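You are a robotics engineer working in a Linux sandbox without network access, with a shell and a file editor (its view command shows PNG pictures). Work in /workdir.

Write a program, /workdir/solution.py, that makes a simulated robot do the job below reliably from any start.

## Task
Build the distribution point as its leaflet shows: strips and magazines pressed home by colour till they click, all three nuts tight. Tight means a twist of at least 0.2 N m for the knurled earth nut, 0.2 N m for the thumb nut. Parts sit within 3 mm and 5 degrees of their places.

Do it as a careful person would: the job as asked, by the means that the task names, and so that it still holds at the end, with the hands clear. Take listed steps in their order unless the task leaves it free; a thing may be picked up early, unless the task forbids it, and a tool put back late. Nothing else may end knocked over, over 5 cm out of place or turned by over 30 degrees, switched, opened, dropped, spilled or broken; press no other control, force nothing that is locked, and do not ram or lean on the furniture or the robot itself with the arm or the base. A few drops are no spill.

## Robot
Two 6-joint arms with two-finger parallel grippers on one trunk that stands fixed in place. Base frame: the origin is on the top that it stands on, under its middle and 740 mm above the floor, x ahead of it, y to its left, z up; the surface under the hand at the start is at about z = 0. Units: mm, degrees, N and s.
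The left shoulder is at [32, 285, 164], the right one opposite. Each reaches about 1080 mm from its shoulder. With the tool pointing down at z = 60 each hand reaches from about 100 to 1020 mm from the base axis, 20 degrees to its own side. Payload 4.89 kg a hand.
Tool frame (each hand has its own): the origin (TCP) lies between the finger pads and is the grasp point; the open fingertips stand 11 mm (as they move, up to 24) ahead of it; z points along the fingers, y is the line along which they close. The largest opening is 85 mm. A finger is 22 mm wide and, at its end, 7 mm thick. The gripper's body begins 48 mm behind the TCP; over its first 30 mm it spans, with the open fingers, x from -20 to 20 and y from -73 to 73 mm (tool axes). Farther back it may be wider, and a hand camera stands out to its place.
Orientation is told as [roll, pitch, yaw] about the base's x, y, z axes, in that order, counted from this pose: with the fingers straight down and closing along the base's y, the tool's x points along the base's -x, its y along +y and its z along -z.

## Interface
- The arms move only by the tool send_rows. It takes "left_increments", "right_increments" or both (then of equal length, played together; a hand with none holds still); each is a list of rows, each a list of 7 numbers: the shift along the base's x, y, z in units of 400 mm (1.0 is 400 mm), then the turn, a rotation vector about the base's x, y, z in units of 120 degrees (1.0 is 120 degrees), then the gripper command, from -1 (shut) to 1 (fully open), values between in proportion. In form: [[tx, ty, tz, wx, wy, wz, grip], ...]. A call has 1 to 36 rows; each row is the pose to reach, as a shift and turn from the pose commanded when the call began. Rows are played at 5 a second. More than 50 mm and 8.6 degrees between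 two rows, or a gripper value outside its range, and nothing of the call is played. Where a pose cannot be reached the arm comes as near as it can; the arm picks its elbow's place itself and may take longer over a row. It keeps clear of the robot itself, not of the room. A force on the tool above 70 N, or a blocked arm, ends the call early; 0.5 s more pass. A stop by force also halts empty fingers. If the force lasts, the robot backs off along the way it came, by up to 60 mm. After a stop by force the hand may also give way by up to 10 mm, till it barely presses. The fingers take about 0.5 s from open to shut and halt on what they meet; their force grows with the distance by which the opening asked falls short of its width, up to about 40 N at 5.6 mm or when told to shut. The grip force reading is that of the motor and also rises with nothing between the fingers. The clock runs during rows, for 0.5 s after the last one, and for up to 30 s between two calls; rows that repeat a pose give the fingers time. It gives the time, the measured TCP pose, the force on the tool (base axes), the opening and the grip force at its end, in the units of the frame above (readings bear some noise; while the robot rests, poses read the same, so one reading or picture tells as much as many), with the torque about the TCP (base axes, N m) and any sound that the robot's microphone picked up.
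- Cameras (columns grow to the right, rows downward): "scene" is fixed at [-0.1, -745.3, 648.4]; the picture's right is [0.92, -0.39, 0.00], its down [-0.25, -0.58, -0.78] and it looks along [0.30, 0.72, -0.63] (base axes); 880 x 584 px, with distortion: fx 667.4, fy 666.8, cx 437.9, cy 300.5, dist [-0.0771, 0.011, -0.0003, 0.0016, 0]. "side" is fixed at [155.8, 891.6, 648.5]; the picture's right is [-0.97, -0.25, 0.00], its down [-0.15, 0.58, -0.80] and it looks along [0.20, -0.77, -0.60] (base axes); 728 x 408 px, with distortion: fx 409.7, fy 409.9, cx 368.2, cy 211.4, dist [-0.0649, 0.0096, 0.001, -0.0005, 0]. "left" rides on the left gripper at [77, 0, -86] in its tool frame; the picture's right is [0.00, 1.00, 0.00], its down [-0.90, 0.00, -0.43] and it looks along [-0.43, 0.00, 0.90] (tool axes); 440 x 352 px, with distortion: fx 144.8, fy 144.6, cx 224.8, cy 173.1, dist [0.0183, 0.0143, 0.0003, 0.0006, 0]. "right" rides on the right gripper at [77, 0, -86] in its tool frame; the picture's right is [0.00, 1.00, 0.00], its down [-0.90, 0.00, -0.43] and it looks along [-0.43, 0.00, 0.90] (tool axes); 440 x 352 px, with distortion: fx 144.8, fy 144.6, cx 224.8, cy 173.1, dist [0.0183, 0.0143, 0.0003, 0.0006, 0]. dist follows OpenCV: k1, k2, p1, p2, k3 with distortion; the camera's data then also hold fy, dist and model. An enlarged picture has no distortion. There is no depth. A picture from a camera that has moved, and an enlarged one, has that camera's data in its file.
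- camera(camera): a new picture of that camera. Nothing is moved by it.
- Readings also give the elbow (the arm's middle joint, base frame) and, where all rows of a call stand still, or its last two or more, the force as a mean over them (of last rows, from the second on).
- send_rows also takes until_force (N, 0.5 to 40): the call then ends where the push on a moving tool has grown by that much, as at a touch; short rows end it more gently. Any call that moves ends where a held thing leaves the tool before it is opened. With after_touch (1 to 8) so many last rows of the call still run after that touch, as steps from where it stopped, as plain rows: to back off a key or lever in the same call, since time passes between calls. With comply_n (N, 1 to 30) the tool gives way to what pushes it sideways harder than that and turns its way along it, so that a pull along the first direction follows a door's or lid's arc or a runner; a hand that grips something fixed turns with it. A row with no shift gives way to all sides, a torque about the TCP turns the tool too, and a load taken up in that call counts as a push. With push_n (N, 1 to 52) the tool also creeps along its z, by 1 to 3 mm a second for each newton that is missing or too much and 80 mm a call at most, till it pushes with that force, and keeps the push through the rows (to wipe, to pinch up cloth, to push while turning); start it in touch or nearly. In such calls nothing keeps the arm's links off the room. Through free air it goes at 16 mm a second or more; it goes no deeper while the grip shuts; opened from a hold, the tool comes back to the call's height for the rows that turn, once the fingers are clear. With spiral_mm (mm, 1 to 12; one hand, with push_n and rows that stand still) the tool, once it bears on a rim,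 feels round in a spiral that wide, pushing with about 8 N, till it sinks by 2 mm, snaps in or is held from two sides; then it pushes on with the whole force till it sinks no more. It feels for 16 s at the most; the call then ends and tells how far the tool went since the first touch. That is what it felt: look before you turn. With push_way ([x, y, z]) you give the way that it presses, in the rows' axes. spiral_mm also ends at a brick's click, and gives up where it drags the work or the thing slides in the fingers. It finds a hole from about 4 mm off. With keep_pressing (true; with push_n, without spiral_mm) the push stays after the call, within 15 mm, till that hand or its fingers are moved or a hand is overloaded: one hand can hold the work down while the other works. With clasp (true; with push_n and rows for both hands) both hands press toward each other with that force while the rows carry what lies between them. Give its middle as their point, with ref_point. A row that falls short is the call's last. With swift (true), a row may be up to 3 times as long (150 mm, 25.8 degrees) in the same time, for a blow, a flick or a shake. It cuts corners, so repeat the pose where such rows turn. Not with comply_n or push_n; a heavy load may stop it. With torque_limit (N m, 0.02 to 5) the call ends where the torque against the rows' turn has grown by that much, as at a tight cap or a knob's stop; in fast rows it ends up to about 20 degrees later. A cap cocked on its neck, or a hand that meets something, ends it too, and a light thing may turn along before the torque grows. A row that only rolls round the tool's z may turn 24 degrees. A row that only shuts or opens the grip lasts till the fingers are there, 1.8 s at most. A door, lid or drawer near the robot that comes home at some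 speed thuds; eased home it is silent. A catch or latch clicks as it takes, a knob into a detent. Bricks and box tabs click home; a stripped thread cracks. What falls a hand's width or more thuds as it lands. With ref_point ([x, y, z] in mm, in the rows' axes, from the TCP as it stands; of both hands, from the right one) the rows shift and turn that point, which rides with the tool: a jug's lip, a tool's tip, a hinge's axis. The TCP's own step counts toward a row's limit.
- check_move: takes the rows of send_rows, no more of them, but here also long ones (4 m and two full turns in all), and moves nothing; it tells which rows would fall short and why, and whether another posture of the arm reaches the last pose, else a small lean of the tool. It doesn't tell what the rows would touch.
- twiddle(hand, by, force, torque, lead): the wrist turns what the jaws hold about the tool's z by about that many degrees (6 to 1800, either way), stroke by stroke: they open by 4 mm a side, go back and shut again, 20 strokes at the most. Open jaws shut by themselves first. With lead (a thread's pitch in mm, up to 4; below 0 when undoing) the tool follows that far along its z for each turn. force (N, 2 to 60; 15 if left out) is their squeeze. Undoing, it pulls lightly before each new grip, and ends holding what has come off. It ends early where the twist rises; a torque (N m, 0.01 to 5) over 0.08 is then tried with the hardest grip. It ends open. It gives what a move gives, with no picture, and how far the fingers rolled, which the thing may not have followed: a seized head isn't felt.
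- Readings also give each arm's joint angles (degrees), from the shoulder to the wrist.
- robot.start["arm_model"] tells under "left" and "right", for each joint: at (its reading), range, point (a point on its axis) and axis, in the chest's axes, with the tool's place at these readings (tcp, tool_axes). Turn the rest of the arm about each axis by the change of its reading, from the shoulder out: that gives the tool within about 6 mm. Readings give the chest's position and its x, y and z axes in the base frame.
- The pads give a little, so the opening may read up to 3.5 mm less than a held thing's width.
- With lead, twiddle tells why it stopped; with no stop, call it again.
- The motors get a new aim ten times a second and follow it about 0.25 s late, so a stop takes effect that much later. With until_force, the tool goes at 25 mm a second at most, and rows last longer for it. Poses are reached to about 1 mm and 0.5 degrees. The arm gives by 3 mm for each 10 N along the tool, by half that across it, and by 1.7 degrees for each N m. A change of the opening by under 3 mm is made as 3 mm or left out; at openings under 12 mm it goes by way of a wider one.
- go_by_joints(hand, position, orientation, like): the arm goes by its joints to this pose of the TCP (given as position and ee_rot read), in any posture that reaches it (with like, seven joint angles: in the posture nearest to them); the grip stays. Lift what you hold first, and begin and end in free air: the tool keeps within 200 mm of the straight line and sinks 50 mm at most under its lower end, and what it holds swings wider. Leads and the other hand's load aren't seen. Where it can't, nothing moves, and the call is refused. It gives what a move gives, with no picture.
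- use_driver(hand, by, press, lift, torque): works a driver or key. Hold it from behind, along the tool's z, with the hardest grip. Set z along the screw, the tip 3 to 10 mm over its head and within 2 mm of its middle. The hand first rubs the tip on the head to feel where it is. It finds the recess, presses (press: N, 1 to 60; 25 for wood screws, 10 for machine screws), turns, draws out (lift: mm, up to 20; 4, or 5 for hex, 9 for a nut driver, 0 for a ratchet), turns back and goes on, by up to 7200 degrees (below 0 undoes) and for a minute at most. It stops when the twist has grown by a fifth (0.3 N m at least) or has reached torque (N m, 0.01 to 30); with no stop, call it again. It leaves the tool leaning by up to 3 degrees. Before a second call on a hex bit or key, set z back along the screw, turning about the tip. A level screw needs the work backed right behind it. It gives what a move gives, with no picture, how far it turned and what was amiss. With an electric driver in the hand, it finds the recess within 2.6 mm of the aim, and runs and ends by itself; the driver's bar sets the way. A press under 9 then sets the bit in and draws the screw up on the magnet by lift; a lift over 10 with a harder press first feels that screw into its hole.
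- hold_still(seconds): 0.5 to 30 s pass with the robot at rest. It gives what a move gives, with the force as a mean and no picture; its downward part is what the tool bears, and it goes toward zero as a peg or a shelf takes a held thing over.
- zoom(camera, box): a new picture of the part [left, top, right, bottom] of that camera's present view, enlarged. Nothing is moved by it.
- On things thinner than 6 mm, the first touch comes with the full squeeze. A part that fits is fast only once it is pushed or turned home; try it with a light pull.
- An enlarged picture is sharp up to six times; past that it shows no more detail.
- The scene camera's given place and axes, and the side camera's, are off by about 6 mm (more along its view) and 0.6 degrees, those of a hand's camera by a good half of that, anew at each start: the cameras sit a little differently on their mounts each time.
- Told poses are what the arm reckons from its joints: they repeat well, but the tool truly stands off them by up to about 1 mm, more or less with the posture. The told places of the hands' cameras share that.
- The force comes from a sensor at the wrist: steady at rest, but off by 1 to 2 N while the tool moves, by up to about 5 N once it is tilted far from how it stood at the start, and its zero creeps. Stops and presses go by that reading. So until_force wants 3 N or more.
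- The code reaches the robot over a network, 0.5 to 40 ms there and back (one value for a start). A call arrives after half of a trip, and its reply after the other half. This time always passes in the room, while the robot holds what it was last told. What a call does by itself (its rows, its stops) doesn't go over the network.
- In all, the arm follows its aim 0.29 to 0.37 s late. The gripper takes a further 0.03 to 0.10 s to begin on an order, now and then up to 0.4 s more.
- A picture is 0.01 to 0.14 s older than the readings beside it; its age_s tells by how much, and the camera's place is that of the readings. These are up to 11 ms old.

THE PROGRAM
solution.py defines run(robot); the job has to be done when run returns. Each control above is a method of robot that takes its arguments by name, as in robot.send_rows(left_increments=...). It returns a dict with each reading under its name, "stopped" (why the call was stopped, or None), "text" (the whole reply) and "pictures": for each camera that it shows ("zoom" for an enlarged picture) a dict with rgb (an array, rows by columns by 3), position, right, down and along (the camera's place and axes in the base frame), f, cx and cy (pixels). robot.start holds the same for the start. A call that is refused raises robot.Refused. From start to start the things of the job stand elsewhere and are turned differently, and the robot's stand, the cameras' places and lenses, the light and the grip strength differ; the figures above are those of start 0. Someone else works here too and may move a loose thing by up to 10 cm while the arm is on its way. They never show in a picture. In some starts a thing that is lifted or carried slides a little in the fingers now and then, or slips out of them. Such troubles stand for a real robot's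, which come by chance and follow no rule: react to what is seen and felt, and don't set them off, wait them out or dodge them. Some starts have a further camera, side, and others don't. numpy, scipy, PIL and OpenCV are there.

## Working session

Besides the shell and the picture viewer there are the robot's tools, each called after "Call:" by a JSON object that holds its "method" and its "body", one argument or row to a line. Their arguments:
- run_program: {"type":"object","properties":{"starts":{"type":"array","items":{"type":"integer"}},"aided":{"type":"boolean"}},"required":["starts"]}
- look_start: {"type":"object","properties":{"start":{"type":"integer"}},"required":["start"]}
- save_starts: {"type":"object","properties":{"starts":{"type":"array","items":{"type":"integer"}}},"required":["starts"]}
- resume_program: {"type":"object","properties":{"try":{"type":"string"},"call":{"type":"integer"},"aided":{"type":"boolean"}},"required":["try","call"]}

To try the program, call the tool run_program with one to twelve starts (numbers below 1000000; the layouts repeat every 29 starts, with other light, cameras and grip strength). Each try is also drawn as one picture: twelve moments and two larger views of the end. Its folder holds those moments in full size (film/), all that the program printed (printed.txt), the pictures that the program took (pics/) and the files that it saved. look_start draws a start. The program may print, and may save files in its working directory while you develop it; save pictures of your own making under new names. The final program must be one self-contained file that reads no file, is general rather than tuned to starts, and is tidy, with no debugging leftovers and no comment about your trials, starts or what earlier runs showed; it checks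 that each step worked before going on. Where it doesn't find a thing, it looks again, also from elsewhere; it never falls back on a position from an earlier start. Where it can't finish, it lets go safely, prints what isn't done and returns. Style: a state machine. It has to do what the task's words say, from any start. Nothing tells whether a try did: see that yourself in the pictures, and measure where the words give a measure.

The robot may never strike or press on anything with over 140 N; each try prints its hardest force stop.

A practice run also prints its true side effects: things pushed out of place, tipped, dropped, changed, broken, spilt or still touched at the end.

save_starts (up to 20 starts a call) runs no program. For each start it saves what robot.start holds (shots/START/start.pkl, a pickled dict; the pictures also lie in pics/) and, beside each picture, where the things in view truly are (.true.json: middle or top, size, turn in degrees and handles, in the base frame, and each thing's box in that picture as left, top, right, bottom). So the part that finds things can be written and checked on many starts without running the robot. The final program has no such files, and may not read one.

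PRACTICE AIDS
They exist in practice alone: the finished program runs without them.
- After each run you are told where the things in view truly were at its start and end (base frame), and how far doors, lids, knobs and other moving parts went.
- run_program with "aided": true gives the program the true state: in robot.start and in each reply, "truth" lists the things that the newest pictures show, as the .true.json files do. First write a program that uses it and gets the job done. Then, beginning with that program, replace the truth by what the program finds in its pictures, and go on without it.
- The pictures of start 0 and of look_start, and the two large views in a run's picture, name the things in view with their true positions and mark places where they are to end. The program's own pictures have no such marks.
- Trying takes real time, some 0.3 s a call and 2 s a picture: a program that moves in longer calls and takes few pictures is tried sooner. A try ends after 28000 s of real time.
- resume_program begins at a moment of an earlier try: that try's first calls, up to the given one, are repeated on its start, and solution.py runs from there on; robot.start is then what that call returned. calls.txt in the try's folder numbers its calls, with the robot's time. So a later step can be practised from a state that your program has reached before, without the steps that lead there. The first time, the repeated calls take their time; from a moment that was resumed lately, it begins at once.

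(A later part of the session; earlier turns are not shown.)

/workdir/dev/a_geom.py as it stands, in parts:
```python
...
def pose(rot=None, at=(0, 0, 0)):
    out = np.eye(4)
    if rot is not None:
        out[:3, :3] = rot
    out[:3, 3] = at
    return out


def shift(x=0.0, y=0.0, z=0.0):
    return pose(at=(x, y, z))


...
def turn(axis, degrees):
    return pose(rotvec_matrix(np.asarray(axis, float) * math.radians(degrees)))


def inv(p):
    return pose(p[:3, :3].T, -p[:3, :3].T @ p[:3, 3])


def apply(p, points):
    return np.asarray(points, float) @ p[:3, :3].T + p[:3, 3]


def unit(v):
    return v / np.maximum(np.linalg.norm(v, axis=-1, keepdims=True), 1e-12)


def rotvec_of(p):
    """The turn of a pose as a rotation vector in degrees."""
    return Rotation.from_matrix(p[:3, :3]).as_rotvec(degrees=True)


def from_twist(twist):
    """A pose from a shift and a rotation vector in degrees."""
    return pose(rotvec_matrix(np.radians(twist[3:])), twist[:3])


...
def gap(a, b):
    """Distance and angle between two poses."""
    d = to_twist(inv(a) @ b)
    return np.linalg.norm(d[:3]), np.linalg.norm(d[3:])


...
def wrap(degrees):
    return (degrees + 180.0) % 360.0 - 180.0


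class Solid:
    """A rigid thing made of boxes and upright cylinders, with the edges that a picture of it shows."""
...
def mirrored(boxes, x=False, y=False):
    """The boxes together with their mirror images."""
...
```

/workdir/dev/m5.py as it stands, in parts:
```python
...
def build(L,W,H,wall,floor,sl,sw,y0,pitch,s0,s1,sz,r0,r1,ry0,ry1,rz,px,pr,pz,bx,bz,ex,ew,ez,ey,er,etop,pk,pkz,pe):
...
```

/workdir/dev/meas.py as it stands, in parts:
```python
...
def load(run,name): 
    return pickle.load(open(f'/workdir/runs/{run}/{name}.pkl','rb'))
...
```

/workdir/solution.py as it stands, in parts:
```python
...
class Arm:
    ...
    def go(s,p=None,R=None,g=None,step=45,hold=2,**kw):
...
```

View /workdir/pics/a.png

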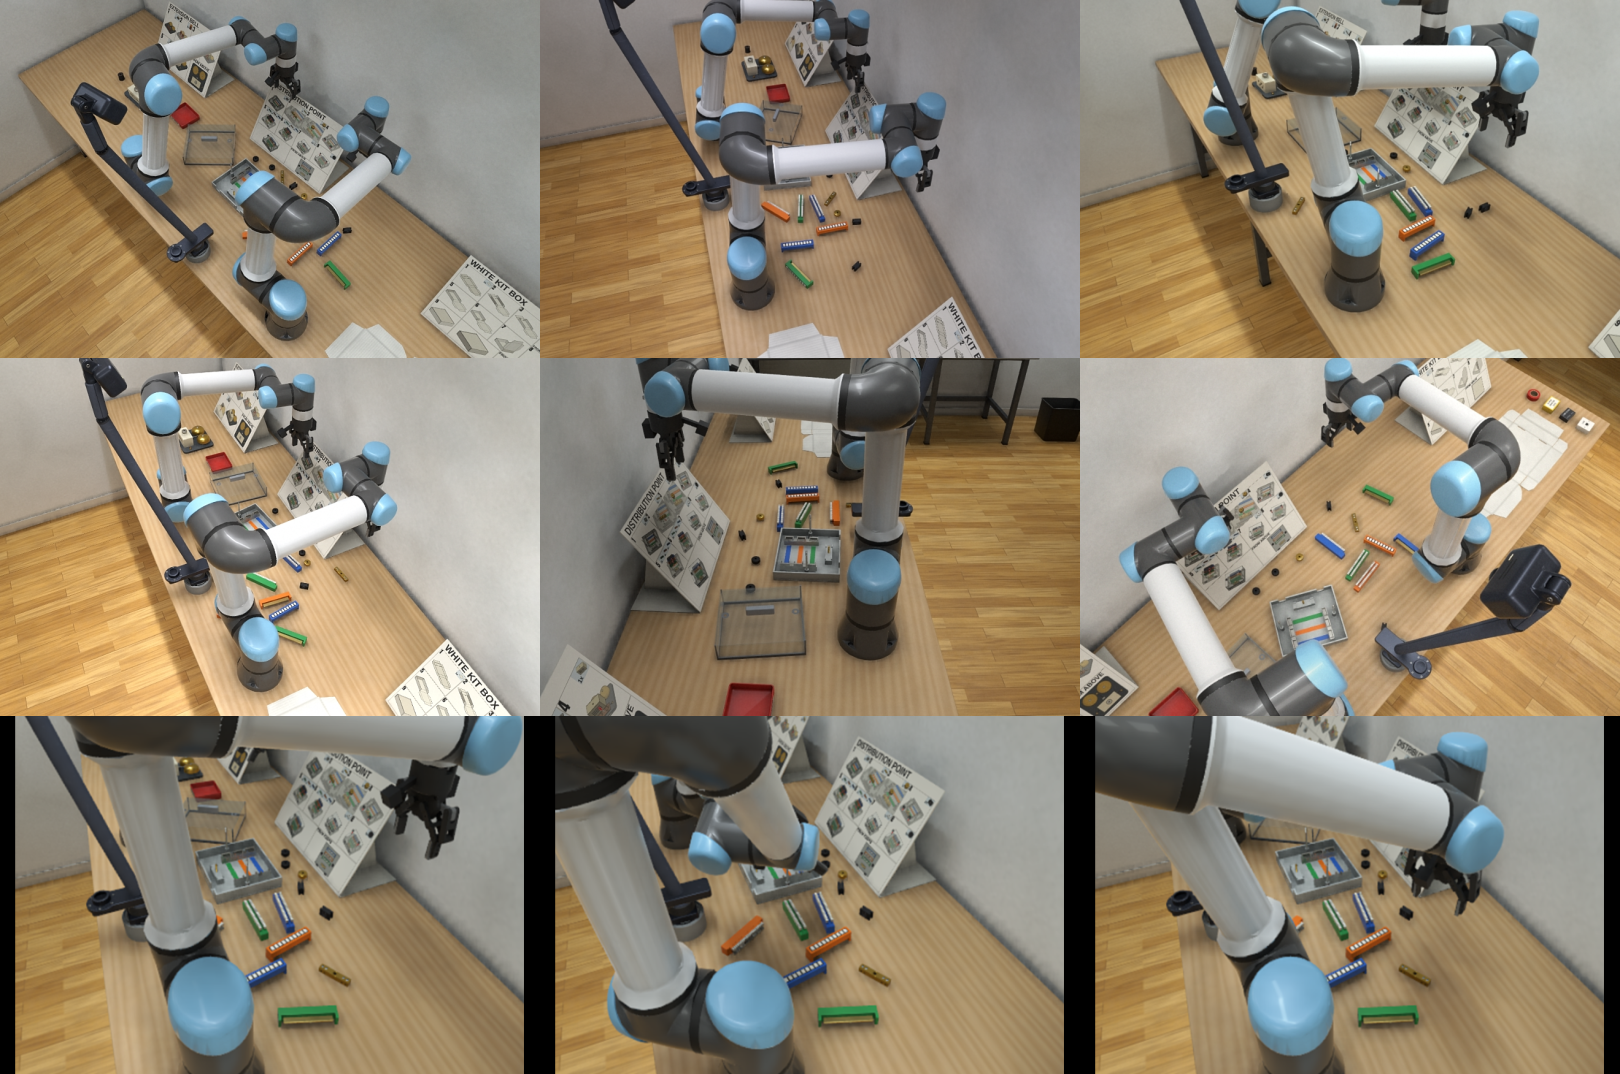

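```bash
cd /workdir
cat > dev/b_things.py <<'E'

# ------------------------------------------------------------------------------------------------ things
# Each thing's frame has its origin under its middle as it stands upright, x along its length.

COLOURS = ("green", "orange", "blue")
ROW_Y = {"green": -12.0, "orange": 26.0, "blue": 64.0}     # the strips' rows across the case
STUD_Y, POST_X, SLOT_X = -60.0, 87.0, 65.0
WALL_TOP, STUD_TOP, POST_TOP = 31.0, 45.0, 98.0


def case_solid(fine):
    boxes = [(-106, 106, -94, 94, 0, 4.5, "grey"), (-106, 106, 90.1, 94, 0, WALL_TOP, "grey"),
             (-53, 53, -94, -90.1, 0, WALL_TOP, "grey"), (-106, 106, -94, -90.1, 0, 11.1, "grey"),
             (-35.8, 35.8, STUD_Y - 10.3, STUD_Y + 10.3, 1, 20.7, "grey")]
    boxes += mirrored([(102.1, 106, -94, 94, 0, WALL_TOP, "grey"), (77, 106, -94, -90.1, 0, WALL_TOP, "grey"),
                       (52.35, 65.7, -27.8, 80, 1, 20.9, "steel")], x=True)
    boxes += [(-52, 52, y - 7, y + 7, 3, 4.5, colour) for colour, y in ROW_Y.items()]
    cylinders = [(0, STUD_Y, 3, 10, STUD_TOP - 1.2, "brass")]
    for x in (POST_X, -POST_X):
        cylinders += [(x, 0, 2.9, 20, POST_TOP - 1.6, "steel"), (x, 0, 6, 1, 29.4, "grey")]
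    if fine:
        boxes += mirrored([(52.6, 66.1, y - 13.5, y + 13.5, 19, 29.4, "steel~") for y in ROW_Y.values()], x=True)
        boxes += mirrored([(24, 34.5, STUD_Y + s * 7, STUD_Y + s * 10.5, 10, 25, "grey~") for s in (1, -1)], x=True)
    return Solid(boxes, cylinders, spacing=3.0)


def strip_solid(colour, fine):
    boxes = [(-62, 62, -10, 10, 0, 19.8, colour)] + mirrored([(-52, 52, 3, 9, 19, 24.6, colour)], y=True)
    return Solid(boxes + mirrored([(-51.3, 51.3, 3, 9, 24.5, 31.4, "white")], y=True), spacing=1.5)


def magazine_solid(colour, fine):
    boxes = [(-57.75, 57.75, -10.95, 10.95, 10.8, 27.4, colour), (-48, 48, -2.8, 2.8, 1.6, 11, "brass")]
    boxes += mirrored([(52.5, 57.75, -10.95, 10.95, 0, 11, colour)], x=True)
    if fine:
        boxes += [(-53, 53, -6.45, 6.45, 27, 27.8, "black")]
        boxes += [(10.4 * i - 50.55, 10.4 * i - 43.05, -5.15, 5.15, 27, 28.5, "white") for i in range(10)]
    else:
        boxes += [(-52, 52, -6, 6, 27, 28, "white")]
    return Solid(boxes, spacing=1.5)


def bar_solid(colour, fine):
    rings = [(0, 0, 12, 3.8)] + [(x, 0, 12, 2.95) for x in (-30, -21, 21, 30)]
    return Solid([(-35.75, 35.75, -6.85, 6.85, 0, 12, colour)], rings=rings, spacing=1.0)


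def grommet_solid(colour, fine):
    boxes = mirrored([(-15.9, 15.9, 2.55, 7.45, 0, 19.2, colour)], y=True) + [(-11.6, 11.6, -4, 4, 0, 19.2, colour)]
    return Solid(boxes, spacing=1.0)


def nut_solid(colour, fine):
    cylinders = [(0, 0, 12.8, 5, 15.2, colour), (0, 0, 8, 0, 6, colour)]
    return Solid(cylinders=cylinders, rings=[(0, 0, 15.6, 3.2)], spacing=1.0)


def cover_solid(colour, fine):
    """The cover's opaque parts: its rim, corner posts, handle and the rings round its holes."""
    boxes = mirrored([(102.8, 106.25, -94.25, 94.25, 0, 7.8, "black")], x=True)
    boxes += mirrored([(-106.25, 106.25, 90.8, 94.25, 0, 7.8, "black")], y=True)
    boxes += mirrored([(102.8, 106.25, 90.8, 94.25, 0, 54, "black")], x=True, y=True)
    rings = [(x, 0, 54.1, r) for x in (POST_X, -POST_X) for r in (3.9, 9.35)]
    return Solid(boxes + [(-34.45, 34.45, -6.7, 6.7, 54, 74.3, "grey")], rings=rings, spacing=2.0)


class Thing:
    """A thing of the job: its shape, and where it is believed to be."""

    def __init__(self, name, kind, colour, solid):
        self.name, self.kind, self.colour = name, kind, colour
        self.solid, self.sketch = solid(True), solid(False)
        low, high = self.solid.bounds
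        self.size, self.middle = high - low, (low + high) / 2
        self.block = Solid([(low[0], high[0], low[1], high[1], low[2], high[2], "~")])
        self.pose = None        # in the base frame, while it lies loose
        self.seat = None        # in the case's frame, once it is fitted

    def resting(self, up):
        """Its pose with the given axis of its own upward and its middle over the origin of the table."""
        up = np.asarray(up, float)
        along = Z if up[0] else X
        lying = pose(np.array([along, np.cross(up, along), up]))
        return shift(z=abs(up @ self.size) / 2) @ lying @ pose(at=-self.middle)


def make_case():
    return Thing("case", "case", "grey", case_solid)


def make_parts():
    makers = {"bar": bar_solid, "nut": nut_solid, "grommet": grommet_solid, "strip": strip_solid,
              "magazine": magazine_solid, "cover": cover_solid}
    wanted = [("earth bar", "bar", "brass"), ("earth nut", "nut", "brass"),
              ("first grommet", "grommet", "black"), ("second grommet", "grommet", "black")]
    wanted += [(f"{colour} {kind}", kind, colour) for kind in ("strip", "magazine") for colour in COLOURS]
    wanted += [("cover", "cover", "black"), ("first thumb nut", "nut", "black"), ("second thumb nut", "nut", "black")]
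    return [Thing(name, kind, colour, lambda fine: makers[kind](colour, fine)) for name, kind, colour in wanted]

E
cat > dev/d_arm.py <<'E'

# -------------------------------------------------------------------------------------------------- arms

TOOL_DOWN = pose(np.diag([-1.0, 1.0, -1.0]))
FULL_OPENING = 85.3
MAX_ROWS = 36


class Trouble(Exception):
    """A step did not work out; the state machine decides what to do about it."""


def fingertip(opening):
    """How far the fingertips stand ahead of the TCP at this opening."""
    return math.sqrt(57.5 ** 2 - (opening / 2 - 5.7) ** 2) - 33.0


def hand_balls(opening):
    """Balls (x, y, z, radius) in the tool frame that cover the hand; the fingers are given as points."""
    tip, half = fingertip(opening), opening / 2
    finger = [(x, half + y, tip - z, 0) for x in (-11, 0, 11) for y in (0, 7) for z in (0, 9, 18, 28)]
    finger += [(x, half + 13.5, tip - z, 0) for x in (-7, 7) for z in (11, 20, 30)]
    finger += [(0, half + 7, tip - 42, 13), (0, half + 22, tip - 50, 11), (0, half / 2 + 42, tip / 2 - 58, 11),
               (0, 59, -80, 13), (9, half * 0.7 + 8, tip - 62, 11), (-9, half * 0.7 + 8, tip - 62, 11), (0, 22, -80, 21)]
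    body = [(0, 0, -68, 20), (0, 0, -115, 41), (0, 0, -145, 41), (84, 0, -104, 24), (55, 0, -118, 12),
            (-44, 0, -104, 20), (-44, 0, -122, 20)]
    return np.array(finger + [(x, -y, z, r) for x, y, z, r in finger] + body, float)


def hand_solid(opening):
    """What the hand hides from its own camera, in the tool frame."""
    tip, half = fingertip(opening), opening / 2
    return Solid(mirrored([(-11, 11, half, half + 7, tip - 38, tip, "~"), (-8, 8, half + 6, half + 14, tip - 38, tip - 8, "~"),
                           (-19, 19, half - 2, half + 36, -90, tip - 40, "~"), (-15, 15, half, half + 16, -90, tip - 35, "~")],
                          y=True) + [(-20, 20, -73, 73, -90, -48, "~")])


def chain(start, end, radius, count):
    return np.c_[np.linspace(start, end, count), np.full(count, radius)]


def moved(balls, by):
    return np.c_[apply(by, balls[:, :3]), balls[:, 3]]


def ball_gap(a, b):
    return (np.linalg.norm(a[:, None, :3] - b[:, :3], axis=2) - a[:, 3:] - b[:, 3]).min()


TRUNK = np.vstack([chain((0, 0, 15), (0, 0, 55), 42, 3), chain((-75, 0, 85), (35, 0, 85), 26, 6),
                   chain((-15, 0, 100), (-250, 0, 800), 24, 24)])


class Arm:
    """One arm: its kinematics, its readings and its moves.

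    A stance is (azimuth, reach, height, pitch, bend, roll): the wrist's centre in cylinder coordinates about
    the arm's column, and the three wrist angles. The right arm is treated as the left one's mirror image.
    """

    def __init__(self, robot, side):
        self.robot, self.side = robot, side
        self.mirror = np.array([1.0, 1.0 if side == "left" else -1.0, 1.0])
        model = robot.start["arm_model"][side]
        column, shoulder, _, elbow, wrist1, wrist2, wrist3 = np.array(model["point"]) * self.mirror
        across = np.array(model["axis"][1]) * self.mirror * self.mirror[1]
        self.column = column + np.array(robot.start["chest position"]) * self.mirror
        self.upper = np.linalg.norm(np.cross(elbow - shoulder, across))
        self.fore = np.linalg.norm(wrist1 - elbow)
        self.sideways = abs((wrist2 - column) @ across)
        self.knuckle = abs((wrist3 - wrist2) @ model["axis"][5] if side == "left" else
                           (wrist3 - wrist2) * self.mirror @ model["axis"][5])
        self.tool = np.linalg.norm(np.array(model["tcp"]) * self.mirror - wrist3) + self.knuckle
        self.lens = robot.start["pictures"][side]
        self.read(robot.start)
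        self.at = self.measured                 # where the tool stands when nothing pushes it
        self.grip = 1.0
        self.camera = inv(self.at) @ camera_pose(self.lens)
        self.camera[:3, 3] = (77.0, 0.0, -86.0)
        self.mount = np.eye(4)                  # how the camera truly sits against what is told of it
        self.part, self.hold = None, None       # what the fingers hold, and its pose in the tool frame

    # kinematics

    def stance(self, tool):
        x_axis, z_axis, at = (tool[:3, k] * self.mirror for k in (0, 2, 3))
        centre = at - self.tool * z_axis - self.column
        reach = math.sqrt(max(centre[0] ** 2 + centre[1] ** 2 - self.sideways ** 2, 0.0))
        azimuth = math.atan2(centre[1], centre[0]) + math.atan2(self.sideways, reach)
        out = np.array([math.cos(azimuth), math.sin(azimuth), 0.0])
        across = np.array([-out[1], out[0], 0.0])
        knuckle = unit(np.cross(z_axis, across))
        angles = (math.atan2(knuckle @ out, knuckle[2]), math.acos(np.clip(-z_axis @ across, -1, 1)),
                  math.atan2(x_axis @ np.cross(z_axis, knuckle), -x_axis @ knuckle))
        pitch, bend, roll = np.degrees(angles)
        return np.array([wrap(math.degrees(azimuth)), reach, centre[2], wrap(pitch - 90) + 90, bend, roll])

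    def _frame(self, stance):
        azimuth, pitch, bend, roll = np.radians(stance[[0, 3, 4, 5]])
        out = np.array([math.cos(azimuth), math.sin(azimuth), 0.0])
        across = np.array([-out[1], out[0], 0.0])
        knuckle = out * math.sin(pitch) + Z * math.cos(pitch)
        down = out * math.cos(pitch) - Z * math.sin(pitch)
        z_axis = down * math.sin(bend) - across * math.cos(bend)
        x_axis = (down * math.cos(bend) + across * math.sin(bend)) * -math.sin(roll) - knuckle * math.cos(roll)
        centre = self.column + stance[1] * out - self.sideways * across + stance[2] * Z
        return out, across, knuckle, x_axis, z_axis, centre

    def tool_pose(self, stance):
        x_axis, z_axis, centre = (v * self.mirror for v in self._frame(stance)[3:])
        return pose(np.c_[x_axis, np.cross(z_axis, x_axis), z_axis], centre + self.tool * z_axis)

    def _shoulder_and_elbow(self, stance):
        pitch = math.radians(stance[3])
        out, up = stance[1] - self.knuckle * math.sin(pitch), stance[2] - self.knuckle * math.cos(pitch)
        cosine = (out ** 2 + up ** 2 - self.upper ** 2 - self.fore ** 2) / (2 * self.upper * self.fore)
        elbow = math.acos(np.clip(cosine, -1, 1))
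        lead = math.atan2(self.fore * math.sin(elbow), self.upper + self.fore * math.cos(elbow))
        return math.degrees(math.atan2(out, up) - lead), math.degrees(elbow)

    def slack(self, stance):
        """Degrees to the nearest limit of the joints' useful ranges (below 0 beyond it)."""
        shoulder, elbow = self._shoulder_and_elbow(stance)
        wrist = 90 + shoulder + elbow - stance[3]
        return min(160 - abs(stance[0]), shoulder + 78, 105 - shoulder, elbow - 16, 158 - elbow, wrist + 55, 262 - wrist,
                   stance[4] - 22, 158 - stance[4], 169 - abs(stance[5]), stance[1] - 60)

    def links(self, stance):
        """Balls that cover the column with the shoulder and upper arm, the forearm, and the wrist."""
        out, across, knuckle, _, z_axis, centre = self._frame(stance)
        lean = math.radians(self._shoulder_and_elbow(stance)[0])
        shoulder = self.column - 138 * across
        elbow = shoulder + self.upper * (out * math.sin(lean) + Z * math.cos(lean))
        wrist2 = centre - self.knuckle * knuckle
        wrist1 = wrist2 + 127 * across
        inner = [chain(self.column - 140 * Z, self.column + 10 * Z, 68, 4), chain(self.column, shoulder - 10 * across, 61, 4),
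                 chain(shoulder, elbow, 52, 9), chain(elbow - 10 * across, elbow + 135 * across, 60, 4)]
        fore = [chain(elbow + 131 * across, wrist1, 42, 9)]
        wrist = [chain(wrist1 + 15 * across, wrist2, 43, 4), chain(wrist2 - 18 * knuckle, centre, 43, 4),
                 chain(centre - 18 * z_axis, centre + 75 * z_axis, 43, 3)]
        return [np.vstack(balls) * (*self.mirror, 1) for balls in (inner, fore, wrist)]

    def body(self, tool=None, opening=None):
        """Balls that cover the whole arm and its hand."""
        tool = self.at if tool is None else tool
        hand = moved(hand_balls(self.opening if opening is None else opening), tool)
        return np.vstack(self.links(self.stance(tool)) + [hand])

    # readings and moves

    def read(self, reply):
        turned = Rotation.from_euler("xyz", reply[self.side + "_ee_rot"], degrees=True).as_matrix()
        self.measured = pose(turned, reply[self.side + "_position"]) @ TOOL_DOWN
        self.opening = reply[self.side + "_width"]
        self.force = np.array(reply.get(self.side + "_mean force", reply[self.side + "_force"]))
        self.moment = np.array(reply[self.side + "_moment"])
        self.reply = reply
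        return reply

    def rows(self, path, grip):
        return [[*map(float, (p[:3, 3] - self.at[:3, 3]) / 400), *map(float, rotvec_of(p @ inv(self.at)) / 120), grip]
                for p in path]

    def send(self, path, opening=None, **options):
        """Plays one row for each pose of the path; an opening of 0 shuts the fingers with their whole force."""
        if opening is not None:
            self.grip = float(np.clip(2 * opening / FULL_OPENING - 1, -1, 1))
        reply = self.read(self.robot.send_rows(**{self.side + "_increments": self.rows(path, self.grip)}, **options))
        distance, angle = gap(path[-1], self.measured)
        self.at = self.measured if reply["stopped"] or options or distance > 2.0 or angle > 1.0 else path[-1]
        return reply

    def line(self, goal, step=25.0):
        """Poses on the straight way to the goal, starting and ending gently."""
        twist = np.r_[goal[:3, 3] - self.at[:3, 3], rotvec_of(goal @ inv(self.at))]
        count = math.ceil(max(np.linalg.norm(twist[:3]) / step, np.linalg.norm(twist[3:]) / 6, 1e-6))
        shares = (np.arange(count + 1) + 0.5).clip(max=count) / count if count > 1 else [1.0]
        return [pose(from_twist(twist * s)[:3, :3] @ self.at[:3, :3], self.at[:3, 3] + twist[:3] * s) for s in shares]

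    def follow(self, path, opening=None):
        """Goes along the path through free air and comes to rest at its end."""
        path = list(path) + [path[-1]]
        while path:
            count = 1
            while count < min(MAX_ROWS, len(path)) and gap(self.at, path[count])[1] < 165:
                count += 1
            reply = self.send(path[:count], opening)
            distance, angle = gap(path[count - 1], self.measured)
            if reply["stopped"] or distance > 6 or angle > 3:
                raise Trouble(f"the {self.side} arm did not get through: {reply['stopped'] or 'it fell short'}")
            path = path[count:]

    def slide(self, goal, opening=None, step=25.0):
        self.follow(self.line(goal, step), opening)

    def set_fingers(self, opening):
        self.send([self.at], opening)

    def sweep(self, stances, step=42.0):
        """Poses along the stances, spaced as one row may go."""
        stances = np.array(stances)
        fine = np.vstack([np.linspace(a, b, 12, endpoint=False) for a, b in zip(stances, stances[1:])] + [stances[-1]])
        poses = [self.tool_pose(s) for s in fine]
        steps = [gap(a, b) for a, b in zip(poses, poses[1:])]
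        length = np.r_[0, np.cumsum([max(distance / step, angle / 7.2, 1e-6) for distance, angle in steps])]
        count = math.ceil(length[-1])
        marks = (np.arange(count + 1) + 0.5).clip(max=count) * length[-1] / count
        return np.array([np.interp(marks, length, column) for column in fine.T]).T

    def refusal(self, path):
        """Why the robot could not play the path, or None."""
        keep = sorted({*np.linspace(0, len(path) - 1, min(len(path), 24)).round().astype(int)})
        reply = self.robot.check_move(**{self.side + "_increments": self.rows([path[i] for i in keep], self.grip)})
        return reply["text"] if "fall short" in reply["text"] and "no row" not in reply["text"] else None

E
cat > dev/c0_tmp.py <<'E'
def camera_pose(picture):
    axes = np.c_[picture["right"], picture["down"], picture["along"]]
    return pose(Rotation.from_matrix(axes).as_matrix(), picture["position"])
E
cd dev; cat a_geom.py b_things.py c0_tmp.py d_arm.py > lib.py; cat > t1.py <<'E'
from lib import *
import pickle
np.set_printoptions(suppress=True,precision=2)
class Rb: pass
for s in (0,14,3):
    r=Rb(); r.start=pickle.load(open(f'../shots/{s}/start.pkl','rb'))
    for side in('left','right'):
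        a=Arm(r,side); st=a.stance(a.at)
        print(a.column,a.upper,a.fore,a.sideways,a.knuckle,a.tool,st,a._shoulder_and_elbow(st),r.start[side+'_joint angles'],gap(a.tool_pose(st),a.at))
T=shift(350,-200,330)@turn(Z,90)@turn(Y,-70)@TOOL_DOWN; st=a.stance(T); print(st,a._shoulder_and_elbow(st),gap(a.tool_pose(st),T),'[-29.2, -26.7, 0.0, 124.1, 43.6, 34.8, -149.0]',a.camera)
E
python3 t1.py
```

```text
[ 59.9 419.9 164. ] 425.0209799591902 391.98711713524466 133.94924 99.98503999999994 241.9851104225177 [-11.62 507.05 458.19  90.    90.    11.72] (2.2269634550506567, 82.87262604206757) [11.6, 2.1, 0.0, 83.0, 85.2, 90.0, 11.7] (np.float64(6.355287432313019e-14), np.float64(5.694857894166181e-15))
[ 59.9 420.1 164. ] 425.0266678898219 392.0233794048513 133.99865 100.09851000000002 242.19854518648407 [ -0.53 454.46 350.2   90.    90.     0.53] (-4.1377979470589406, 104.97684159683534) [0.5, -4.1, 0.0, 105.0, 100.9, 90.0, 0.5] (np.float64(1.7053025658242404e-13), np.float64(1.4960412900190158e-14))
[ 59.8 420.1 163.8] 425.0201556123562 392.0324731447638 133.93351 99.99883000000003 242.09890037295935 [-32.39 675.71 399.8   90.    90.    32.49] (25.658065850889294, 61.90220512939859) [32.4, 25.7, 0.0, 61.9, 87.6, 90.0, 32.4] (np.float64(6.07087979554246e-14), np.float64(1.041435608321064e-14))
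[ 59.8 419.9 163.8] 425.0555126270239 392.06134724045427 133.94668000000001 100.02308999999997 242.0232660562289 [ 88.42 501.5  378.92  90.1   90.   -88.42] (1.630952759345413, 95.0754959787129) [-88.5, 1.6, 0.0, 95.1, 96.6, 90.0, -88.5] (np.float64(2.6812987050722663e-13), np.float64(1.3629398852171749e-14))
[ 60.  420.1 164. ] 425.076570557818 391.94694794066197 134.05768 100.00204000000001 242.10204 [-39.2  532.59 452.5   90.    90.    39.3 ] (5.636805356049394, 80.04952601093451) [39.2, 5.7, 0.0, 80.0, 85.7, 90.0, 39.3] (np.float64(5.684341886080802e-14), np.float64(7.767187190803178e-15))
[ 60.  419.9 164. ] 425.0418720687043 392.00241070687304 134.00447 99.98769000000003 241.98772521126324 [ 22.81 388.21 440.69  90.    90.   -22.81] (-13.990622447264712, 99.8572965453266) [-22.8, -14.0, 0.0, 99.9, 85.8, 90.0, -22.8] (np.float64(5.684341886080802e-14), np.float64(4.961562726608715e-15))
[  28.99  257.29  248.76  143.1    34.72 -148.32] (-26.771114143655232, 124.21178065000306) (np.float64(1.302446348448666e-13), np.float64(1.3389666293116957e-14)) [-29.2, -26.7, 0.0, 124.1, 43.6, 34.8, -149.0] [[  0.    -0.9   -0.43  77.  ]
 [  1.     0.     0.     0.  ]
 [  0.    -0.43   0.9  -86.  ]
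 [  0.     0.     0.     1.  ]]
```

```bash
cd /workdir && ls -la . dev runs && cat dev/a_geom.py
```

```text
.:
total 64
drwxr-xr-x  7 agent agent  4096 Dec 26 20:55 .
drwxr-xr-x 22 root  root   4096 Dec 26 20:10 ..
drwxr-xr-x  2 agent agent  4096 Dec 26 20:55 dev
-rw-r--r--  1 agent agent  1004 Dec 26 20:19 lay.py
-rw-r--r--  1 agent agent 19627 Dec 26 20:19 layouts.txt
drwxr-xr-x  2 agent agent  4096 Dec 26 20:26 pics
drwxr-xr-x  7 agent agent  4096 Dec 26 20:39 runs
drwxr-xr-x 34 agent agent  4096 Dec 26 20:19 shots
-rw-r--r--  1 agent agent  5533 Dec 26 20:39 solution.py
drwxr-xr-x  3 agent agent  4096 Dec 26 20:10 start0

dev:
total 140
drwxr-xr-x 2 agent agent  4096 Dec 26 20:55 .
drwxr-xr-x 7 agent agent  4096 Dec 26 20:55 ..
-rw-r--r-- 1 agent agent  8884 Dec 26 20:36 a_geom.py
-rw-r--r-- 1 agent agent  5040 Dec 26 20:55 b_things.py
-rw-r--r-- 1 agent agent  3640 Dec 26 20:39 base.py
-rw-r--r-- 1 agent agent   173 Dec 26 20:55 c0_tmp.py
-rw-r--r-- 1 agent agent  1045 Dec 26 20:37 cal0.pkl
-rw-r--r-- 1 agent agent  1595 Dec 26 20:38 cal1.pkl
-rw-r--r-- 1 agent agent   196 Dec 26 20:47 calR.pkl
-rw-r--r-- 1 agent agent 11724 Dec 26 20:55 d_arm.py
-rw-r--r-- 1 agent agent 25821 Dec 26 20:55 lib.py
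-rw-r--r-- 1 agent agent   761 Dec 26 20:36 m1.py
-rw-r--r-- 1 agent agent  1022 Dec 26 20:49 m10.py
-rw-r--r-- 1 agent agent   893 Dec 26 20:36 m2.py
-rw-r--r-- 1 agent agent   913 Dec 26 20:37 m3.py
-rw-r--r-- 1 agent agent  1784 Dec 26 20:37 m4.py
-rw-r--r-- 1 agent agent  1558 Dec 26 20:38 m5.py
-rw-r--r-- 1 agent agent  1182 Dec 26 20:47 m6.py
-rw-r--r-- 1 agent agent  3160 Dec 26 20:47 m7.py
-rw-r--r-- 1 agent agent  1593 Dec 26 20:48 m8.py
-rw-r--r-- 1 agent agent  1115 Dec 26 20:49 m9.py
-rw-r--r-- 1 agent agent  6168 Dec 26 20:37 meas.py
-rw-r--r-- 1 agent agent   598 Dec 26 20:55 t1.py

runs:
total 28
drwxr-xr-x 7 agent agent 4096 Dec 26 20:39 .
drwxr-xr-x 7 agent agent 4096 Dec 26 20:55 ..
drwxr-xr-x 4 agent agent 4096 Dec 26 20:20 003_start0
drwxr-xr-x 4 agent agent 4096 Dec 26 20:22 004_start0
drwxr-xr-x 4 agent agent 4096 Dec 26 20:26 005_start0
drwxr-xr-x 4 agent agent 4096 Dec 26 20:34 006_start0
drwxr-xr-x 4 agent agent 4096 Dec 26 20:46 007_start0
"""Builds the distribution point: earth bar and nut, grommets, strips, magazines, cover and thumb nuts.

The hand cameras are calibrated on the case, every thing is measured by fitting its edges to enlarged
pictures, and a state machine takes the parts through find, pick, turn over, fit and check.
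Units are mm, degrees, N and s; poses are 4 x 4 matrices in the base frame unless named otherwise.
"""
import itertools
import math

import cv2
import numpy as np
from scipy.spatial.transform import Rotation

# ---------------------------------------------------------------------------------------------- geometry

X, Y, Z = np.eye(3)


def pose(rot=None, at=(0, 0, 0)):
    out = np.eye(4)
    if rot is not None:
        out[:3, :3] = rot
    out[:3, 3] = at
    return out


def shift(x=0.0, y=0.0, z=0.0):
    return pose(at=(x, y, z))


def rotvec_matrix(radians):
    return cv2.Rodrigues(np.asarray(radians, float))[0]


def turn(axis, degrees):
    return pose(rotvec_matrix(np.asarray(axis, float) * math.radians(degrees)))


def inv(p):
    return pose(p[:3, :3].T, -p[:3, :3].T @ p[:3, 3])


def apply(p, points):
    return np.asarray(points, float) @ p[:3, :3].T + p[:3, 3]


def unit(v):
    return v / np.maximum(np.linalg.norm(v, axis=-1, keepdims=True), 1e-12)


def rotvec_of(p):
    """The turn of a pose as a rotation vector in degrees."""
    return Rotation.from_matrix(p[:3, :3]).as_rotvec(degrees=True)


def from_twist(twist):
    """A pose from a shift and a rotation vector in degrees."""
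    return pose(rotvec_matrix(np.radians(twist[3:])), twist[:3])


def to_twist(p):
    return np.concatenate([p[:3, 3], rotvec_of(p)])


def gap(a, b):
    """Distance and angle between two poses."""
    d = to_twist(inv(a) @ b)
    return np.linalg.norm(d[:3]), np.linalg.norm(d[3:])


def heading(p):
    return math.degrees(math.atan2(p[1, 0], p[0, 0]))


def on_table(x, y, yaw):
    return shift(x, y) @ turn(Z, yaw)


def wrap(degrees):
    return (degrees + 180.0) % 360.0 - 180.0


class Solid:
    """A rigid thing made of boxes and upright cylinders, with the edges that a picture of it shows."""

    def __init__(self, boxes=(), cylinders=(), rings=(), spacing=2.0):
        # boxes: (x0, x1, y0, y1, z0, z1, colour); cylinders: (x, y, radius, z0, z1, colour)
        # rings: (x, y, z, radius), circles drawn on a level face; a colour ending in "~" shows no sure edges
        spans = np.array([b[:6] for b in boxes], float).reshape(-1, 3, 2)
        self.low, self.high = spans.min(2), spans.max(2)
        self.cylinders = np.array([c[:5] for c in cylinders], float).reshape(-1, 5)
        self.colours = [b[6] for b in boxes] + [c[5] for c in cylinders]
        self.spacing = spacing
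        c = self.cylinders
        self.all_low = np.vstack([self.low, np.c_[c[:, :2] - c[:, 2:3], c[:, 3]]])
        self.all_high = np.vstack([self.high, np.c_[c[:, :2] + c[:, 2:3], c[:, 4]]])
        self.bounds = np.array([self.all_low.min(0), self.all_high.max(0)])
        self.corners = np.array(list(itertools.product(*self.bounds.T)))
        edges = list(self._box_edges()) + list(self._round_edges(rings))
        edges = np.vstack(edges) if edges else np.zeros((0, 9))
        self.points, self.tangents, self.outward = edges[:, :3], edges[:, 3:6], edges[:, 6:]

    def piece_at(self, points):
        """The index of the last piece that holds each point, or -1."""
        p = points[:, None]
        c = self.cylinders
        in_box = ((p > self.low) & (p < self.high)).all(2)
        in_cylinder = (np.hypot(p[..., 0] - c[:, 0], p[..., 1] - c[:, 1]) < c[:, 2]) \
            & (p[..., 2] > c[:, 3]) & (p[..., 2] < c[:, 4])
        inside = np.hstack([in_box, in_cylinder])
        return np.where(inside.any(1), inside.shape[1] - 1 - inside[:, ::-1].argmax(1), -1)

    def _true_edges(self, points, tangents, first, second):
        """Keeps the points where the surface bends or changes its colour."""
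        offsets = np.array([a * first + b * second for a, b in ((1, 1), (1, -1), (-1, -1), (-1, 1))])
        pieces = np.array([self.piece_at(points + 0.03 * o) for o in offsets])
        names = np.array(self.colours + [""])[pieces]
        filled = pieces >= 0
        kinds = np.array([len(set(n) - {""}) for n in names.T])
        count = filled.sum(0)
        keep = ((count == 1) | (count == 3) | ((count == 2) & (kinds == 2))) & ~np.char.endswith(names, "~").any(0)
        outward = unit((offsets * ~filled[..., None]).sum(0))
        return np.hstack([points, tangents, outward])[keep]

    def _box_edges(self):
        for low, high in zip(self.low, self.high):
            for axis in range(3):
                length = high[axis] - low[axis]
                if length < 2.5:
                    continue
                count = max(1, int(length / self.spacing))
                u, v = (axis + 1) % 3, (axis + 2) % 3
                for a, b in itertools.product((low[u], high[u]), (low[v], high[v])):
                    points = np.zeros((count, 3))
                    points[:, axis] = low[axis] + (np.arange(count) + 0.5) * length / count
                    points[:, u], points[:, v] = a, b
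                    along, first, second = (np.tile(np.eye(3)[k], (count, 1)) for k in (axis, u, v))
                    yield self._true_edges(points, along, first, second)

    def _round_edges(self, rings):
        circles = [(x, y, z, r, False) for x, y, r, z0, z1 in self.cylinders for z in (z0, z1)]
        for x, y, z, radius, drawn in circles + [(*ring, True) for ring in rings]:
            count = max(16, int(2 * math.pi * radius / self.spacing))
            angle = np.arange(count) * 2 * math.pi / count
            radial = np.c_[np.cos(angle), np.sin(angle), np.zeros(count)]
            points, tangents, up = (x, y, z) + radius * radial, np.cross(Z, radial), np.tile(Z, (count, 1))
            yield np.hstack([points, tangents, up]) if drawn else self._true_edges(points, tangents, radial, up)

    def edges_from(self, eye):
        """Edge points, their tangents and outward directions, with the outlines of cylinders seen from the eye."""
        points, tangents, outward = [self.points], [self.tangents], [self.outward]
        for (x, y, radius, z0, z1), colour in zip(self.cylinders, self.colours[len(self.low):]):
            count = int((z1 - z0) / self.spacing)
            distance = math.hypot(eye[0] - x, eye[1] - y)
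            if count < 2 or distance < 1.5 * radius or colour.endswith("~"):
                continue
            for sign in (1, -1):
                angle = math.atan2(eye[1] - y, eye[0] - x) + sign * math.acos(radius / distance)
                radial = np.array([math.cos(angle), math.sin(angle), 0.0])
                heights = z0 + (np.arange(count) + 0.5) * (z1 - z0) / count
                points.append((x, y, 0) + radius * radial + heights[:, None] * Z)
                tangents.append(np.tile(Z, (count, 1)))
                outward.append(np.tile(radial, (count, 1)))
        return np.vstack(points), np.vstack(tangents), np.vstack(outward)

    def first_hit(self, starts, ends, margin=0.0):
        """For each segment the piece that it meets first (or -1), and how far along it that is."""
        starts, ends = np.broadcast_arrays(starts, ends)
        way = ends - starts
        way = np.where(np.abs(way) < 1e-9, 1e-9, way)
        a = (self.all_low - margin - starts[:, None]) / way[:, None]
        b = (self.all_high + margin - starts[:, None]) / way[:, None]
        enter, leave = np.minimum(a, b).max(2), np.maximum(a, b).min(2)
        if len(self.cylinders):
            offset = starts[:, None, :2] - self.cylinders[:, :2]
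            square = (way[:, :2] ** 2).sum(1)[:, None]
            middle = -(offset * way[:, None, :2]).sum(2) / square
            spread = middle ** 2 - ((offset ** 2).sum(2) - (self.cylinders[:, 2] + margin) ** 2) / square
            half = np.where(spread > 0, np.sqrt(np.abs(spread)), -1e9)
            n = len(self.low)
            enter[:, n:] = np.maximum(enter[:, n:], middle - half)
            leave[:, n:] = np.minimum(leave[:, n:], middle + half)
        enter = np.where((enter < leave) & (leave > 0) & (enter < 1), enter, np.inf)
        depth = enter.min(1)
        return np.where(np.isfinite(depth), enter.argmin(1), -1), depth

    def distance(self, points):
        """How far each point is from the pieces' bounding boxes (below 0 inside)."""
        d = np.maximum(self.all_low - points[:, None], points[:, None] - self.all_high)
        return (np.linalg.norm(np.maximum(d, 0), axis=2) + np.minimum(d.max(2), 0)).min(1)


def mirrored(boxes, x=False, y=False):
    """The boxes together with their mirror images."""
    boxes = list(boxes)
    if x:
        boxes += [(-b[1], -b[0], *b[2:]) for b in boxes]
    if y:
        boxes += [(b[0], b[1], -b[3], -b[2], *b[4:]) for b in boxes]
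    return boxes
```

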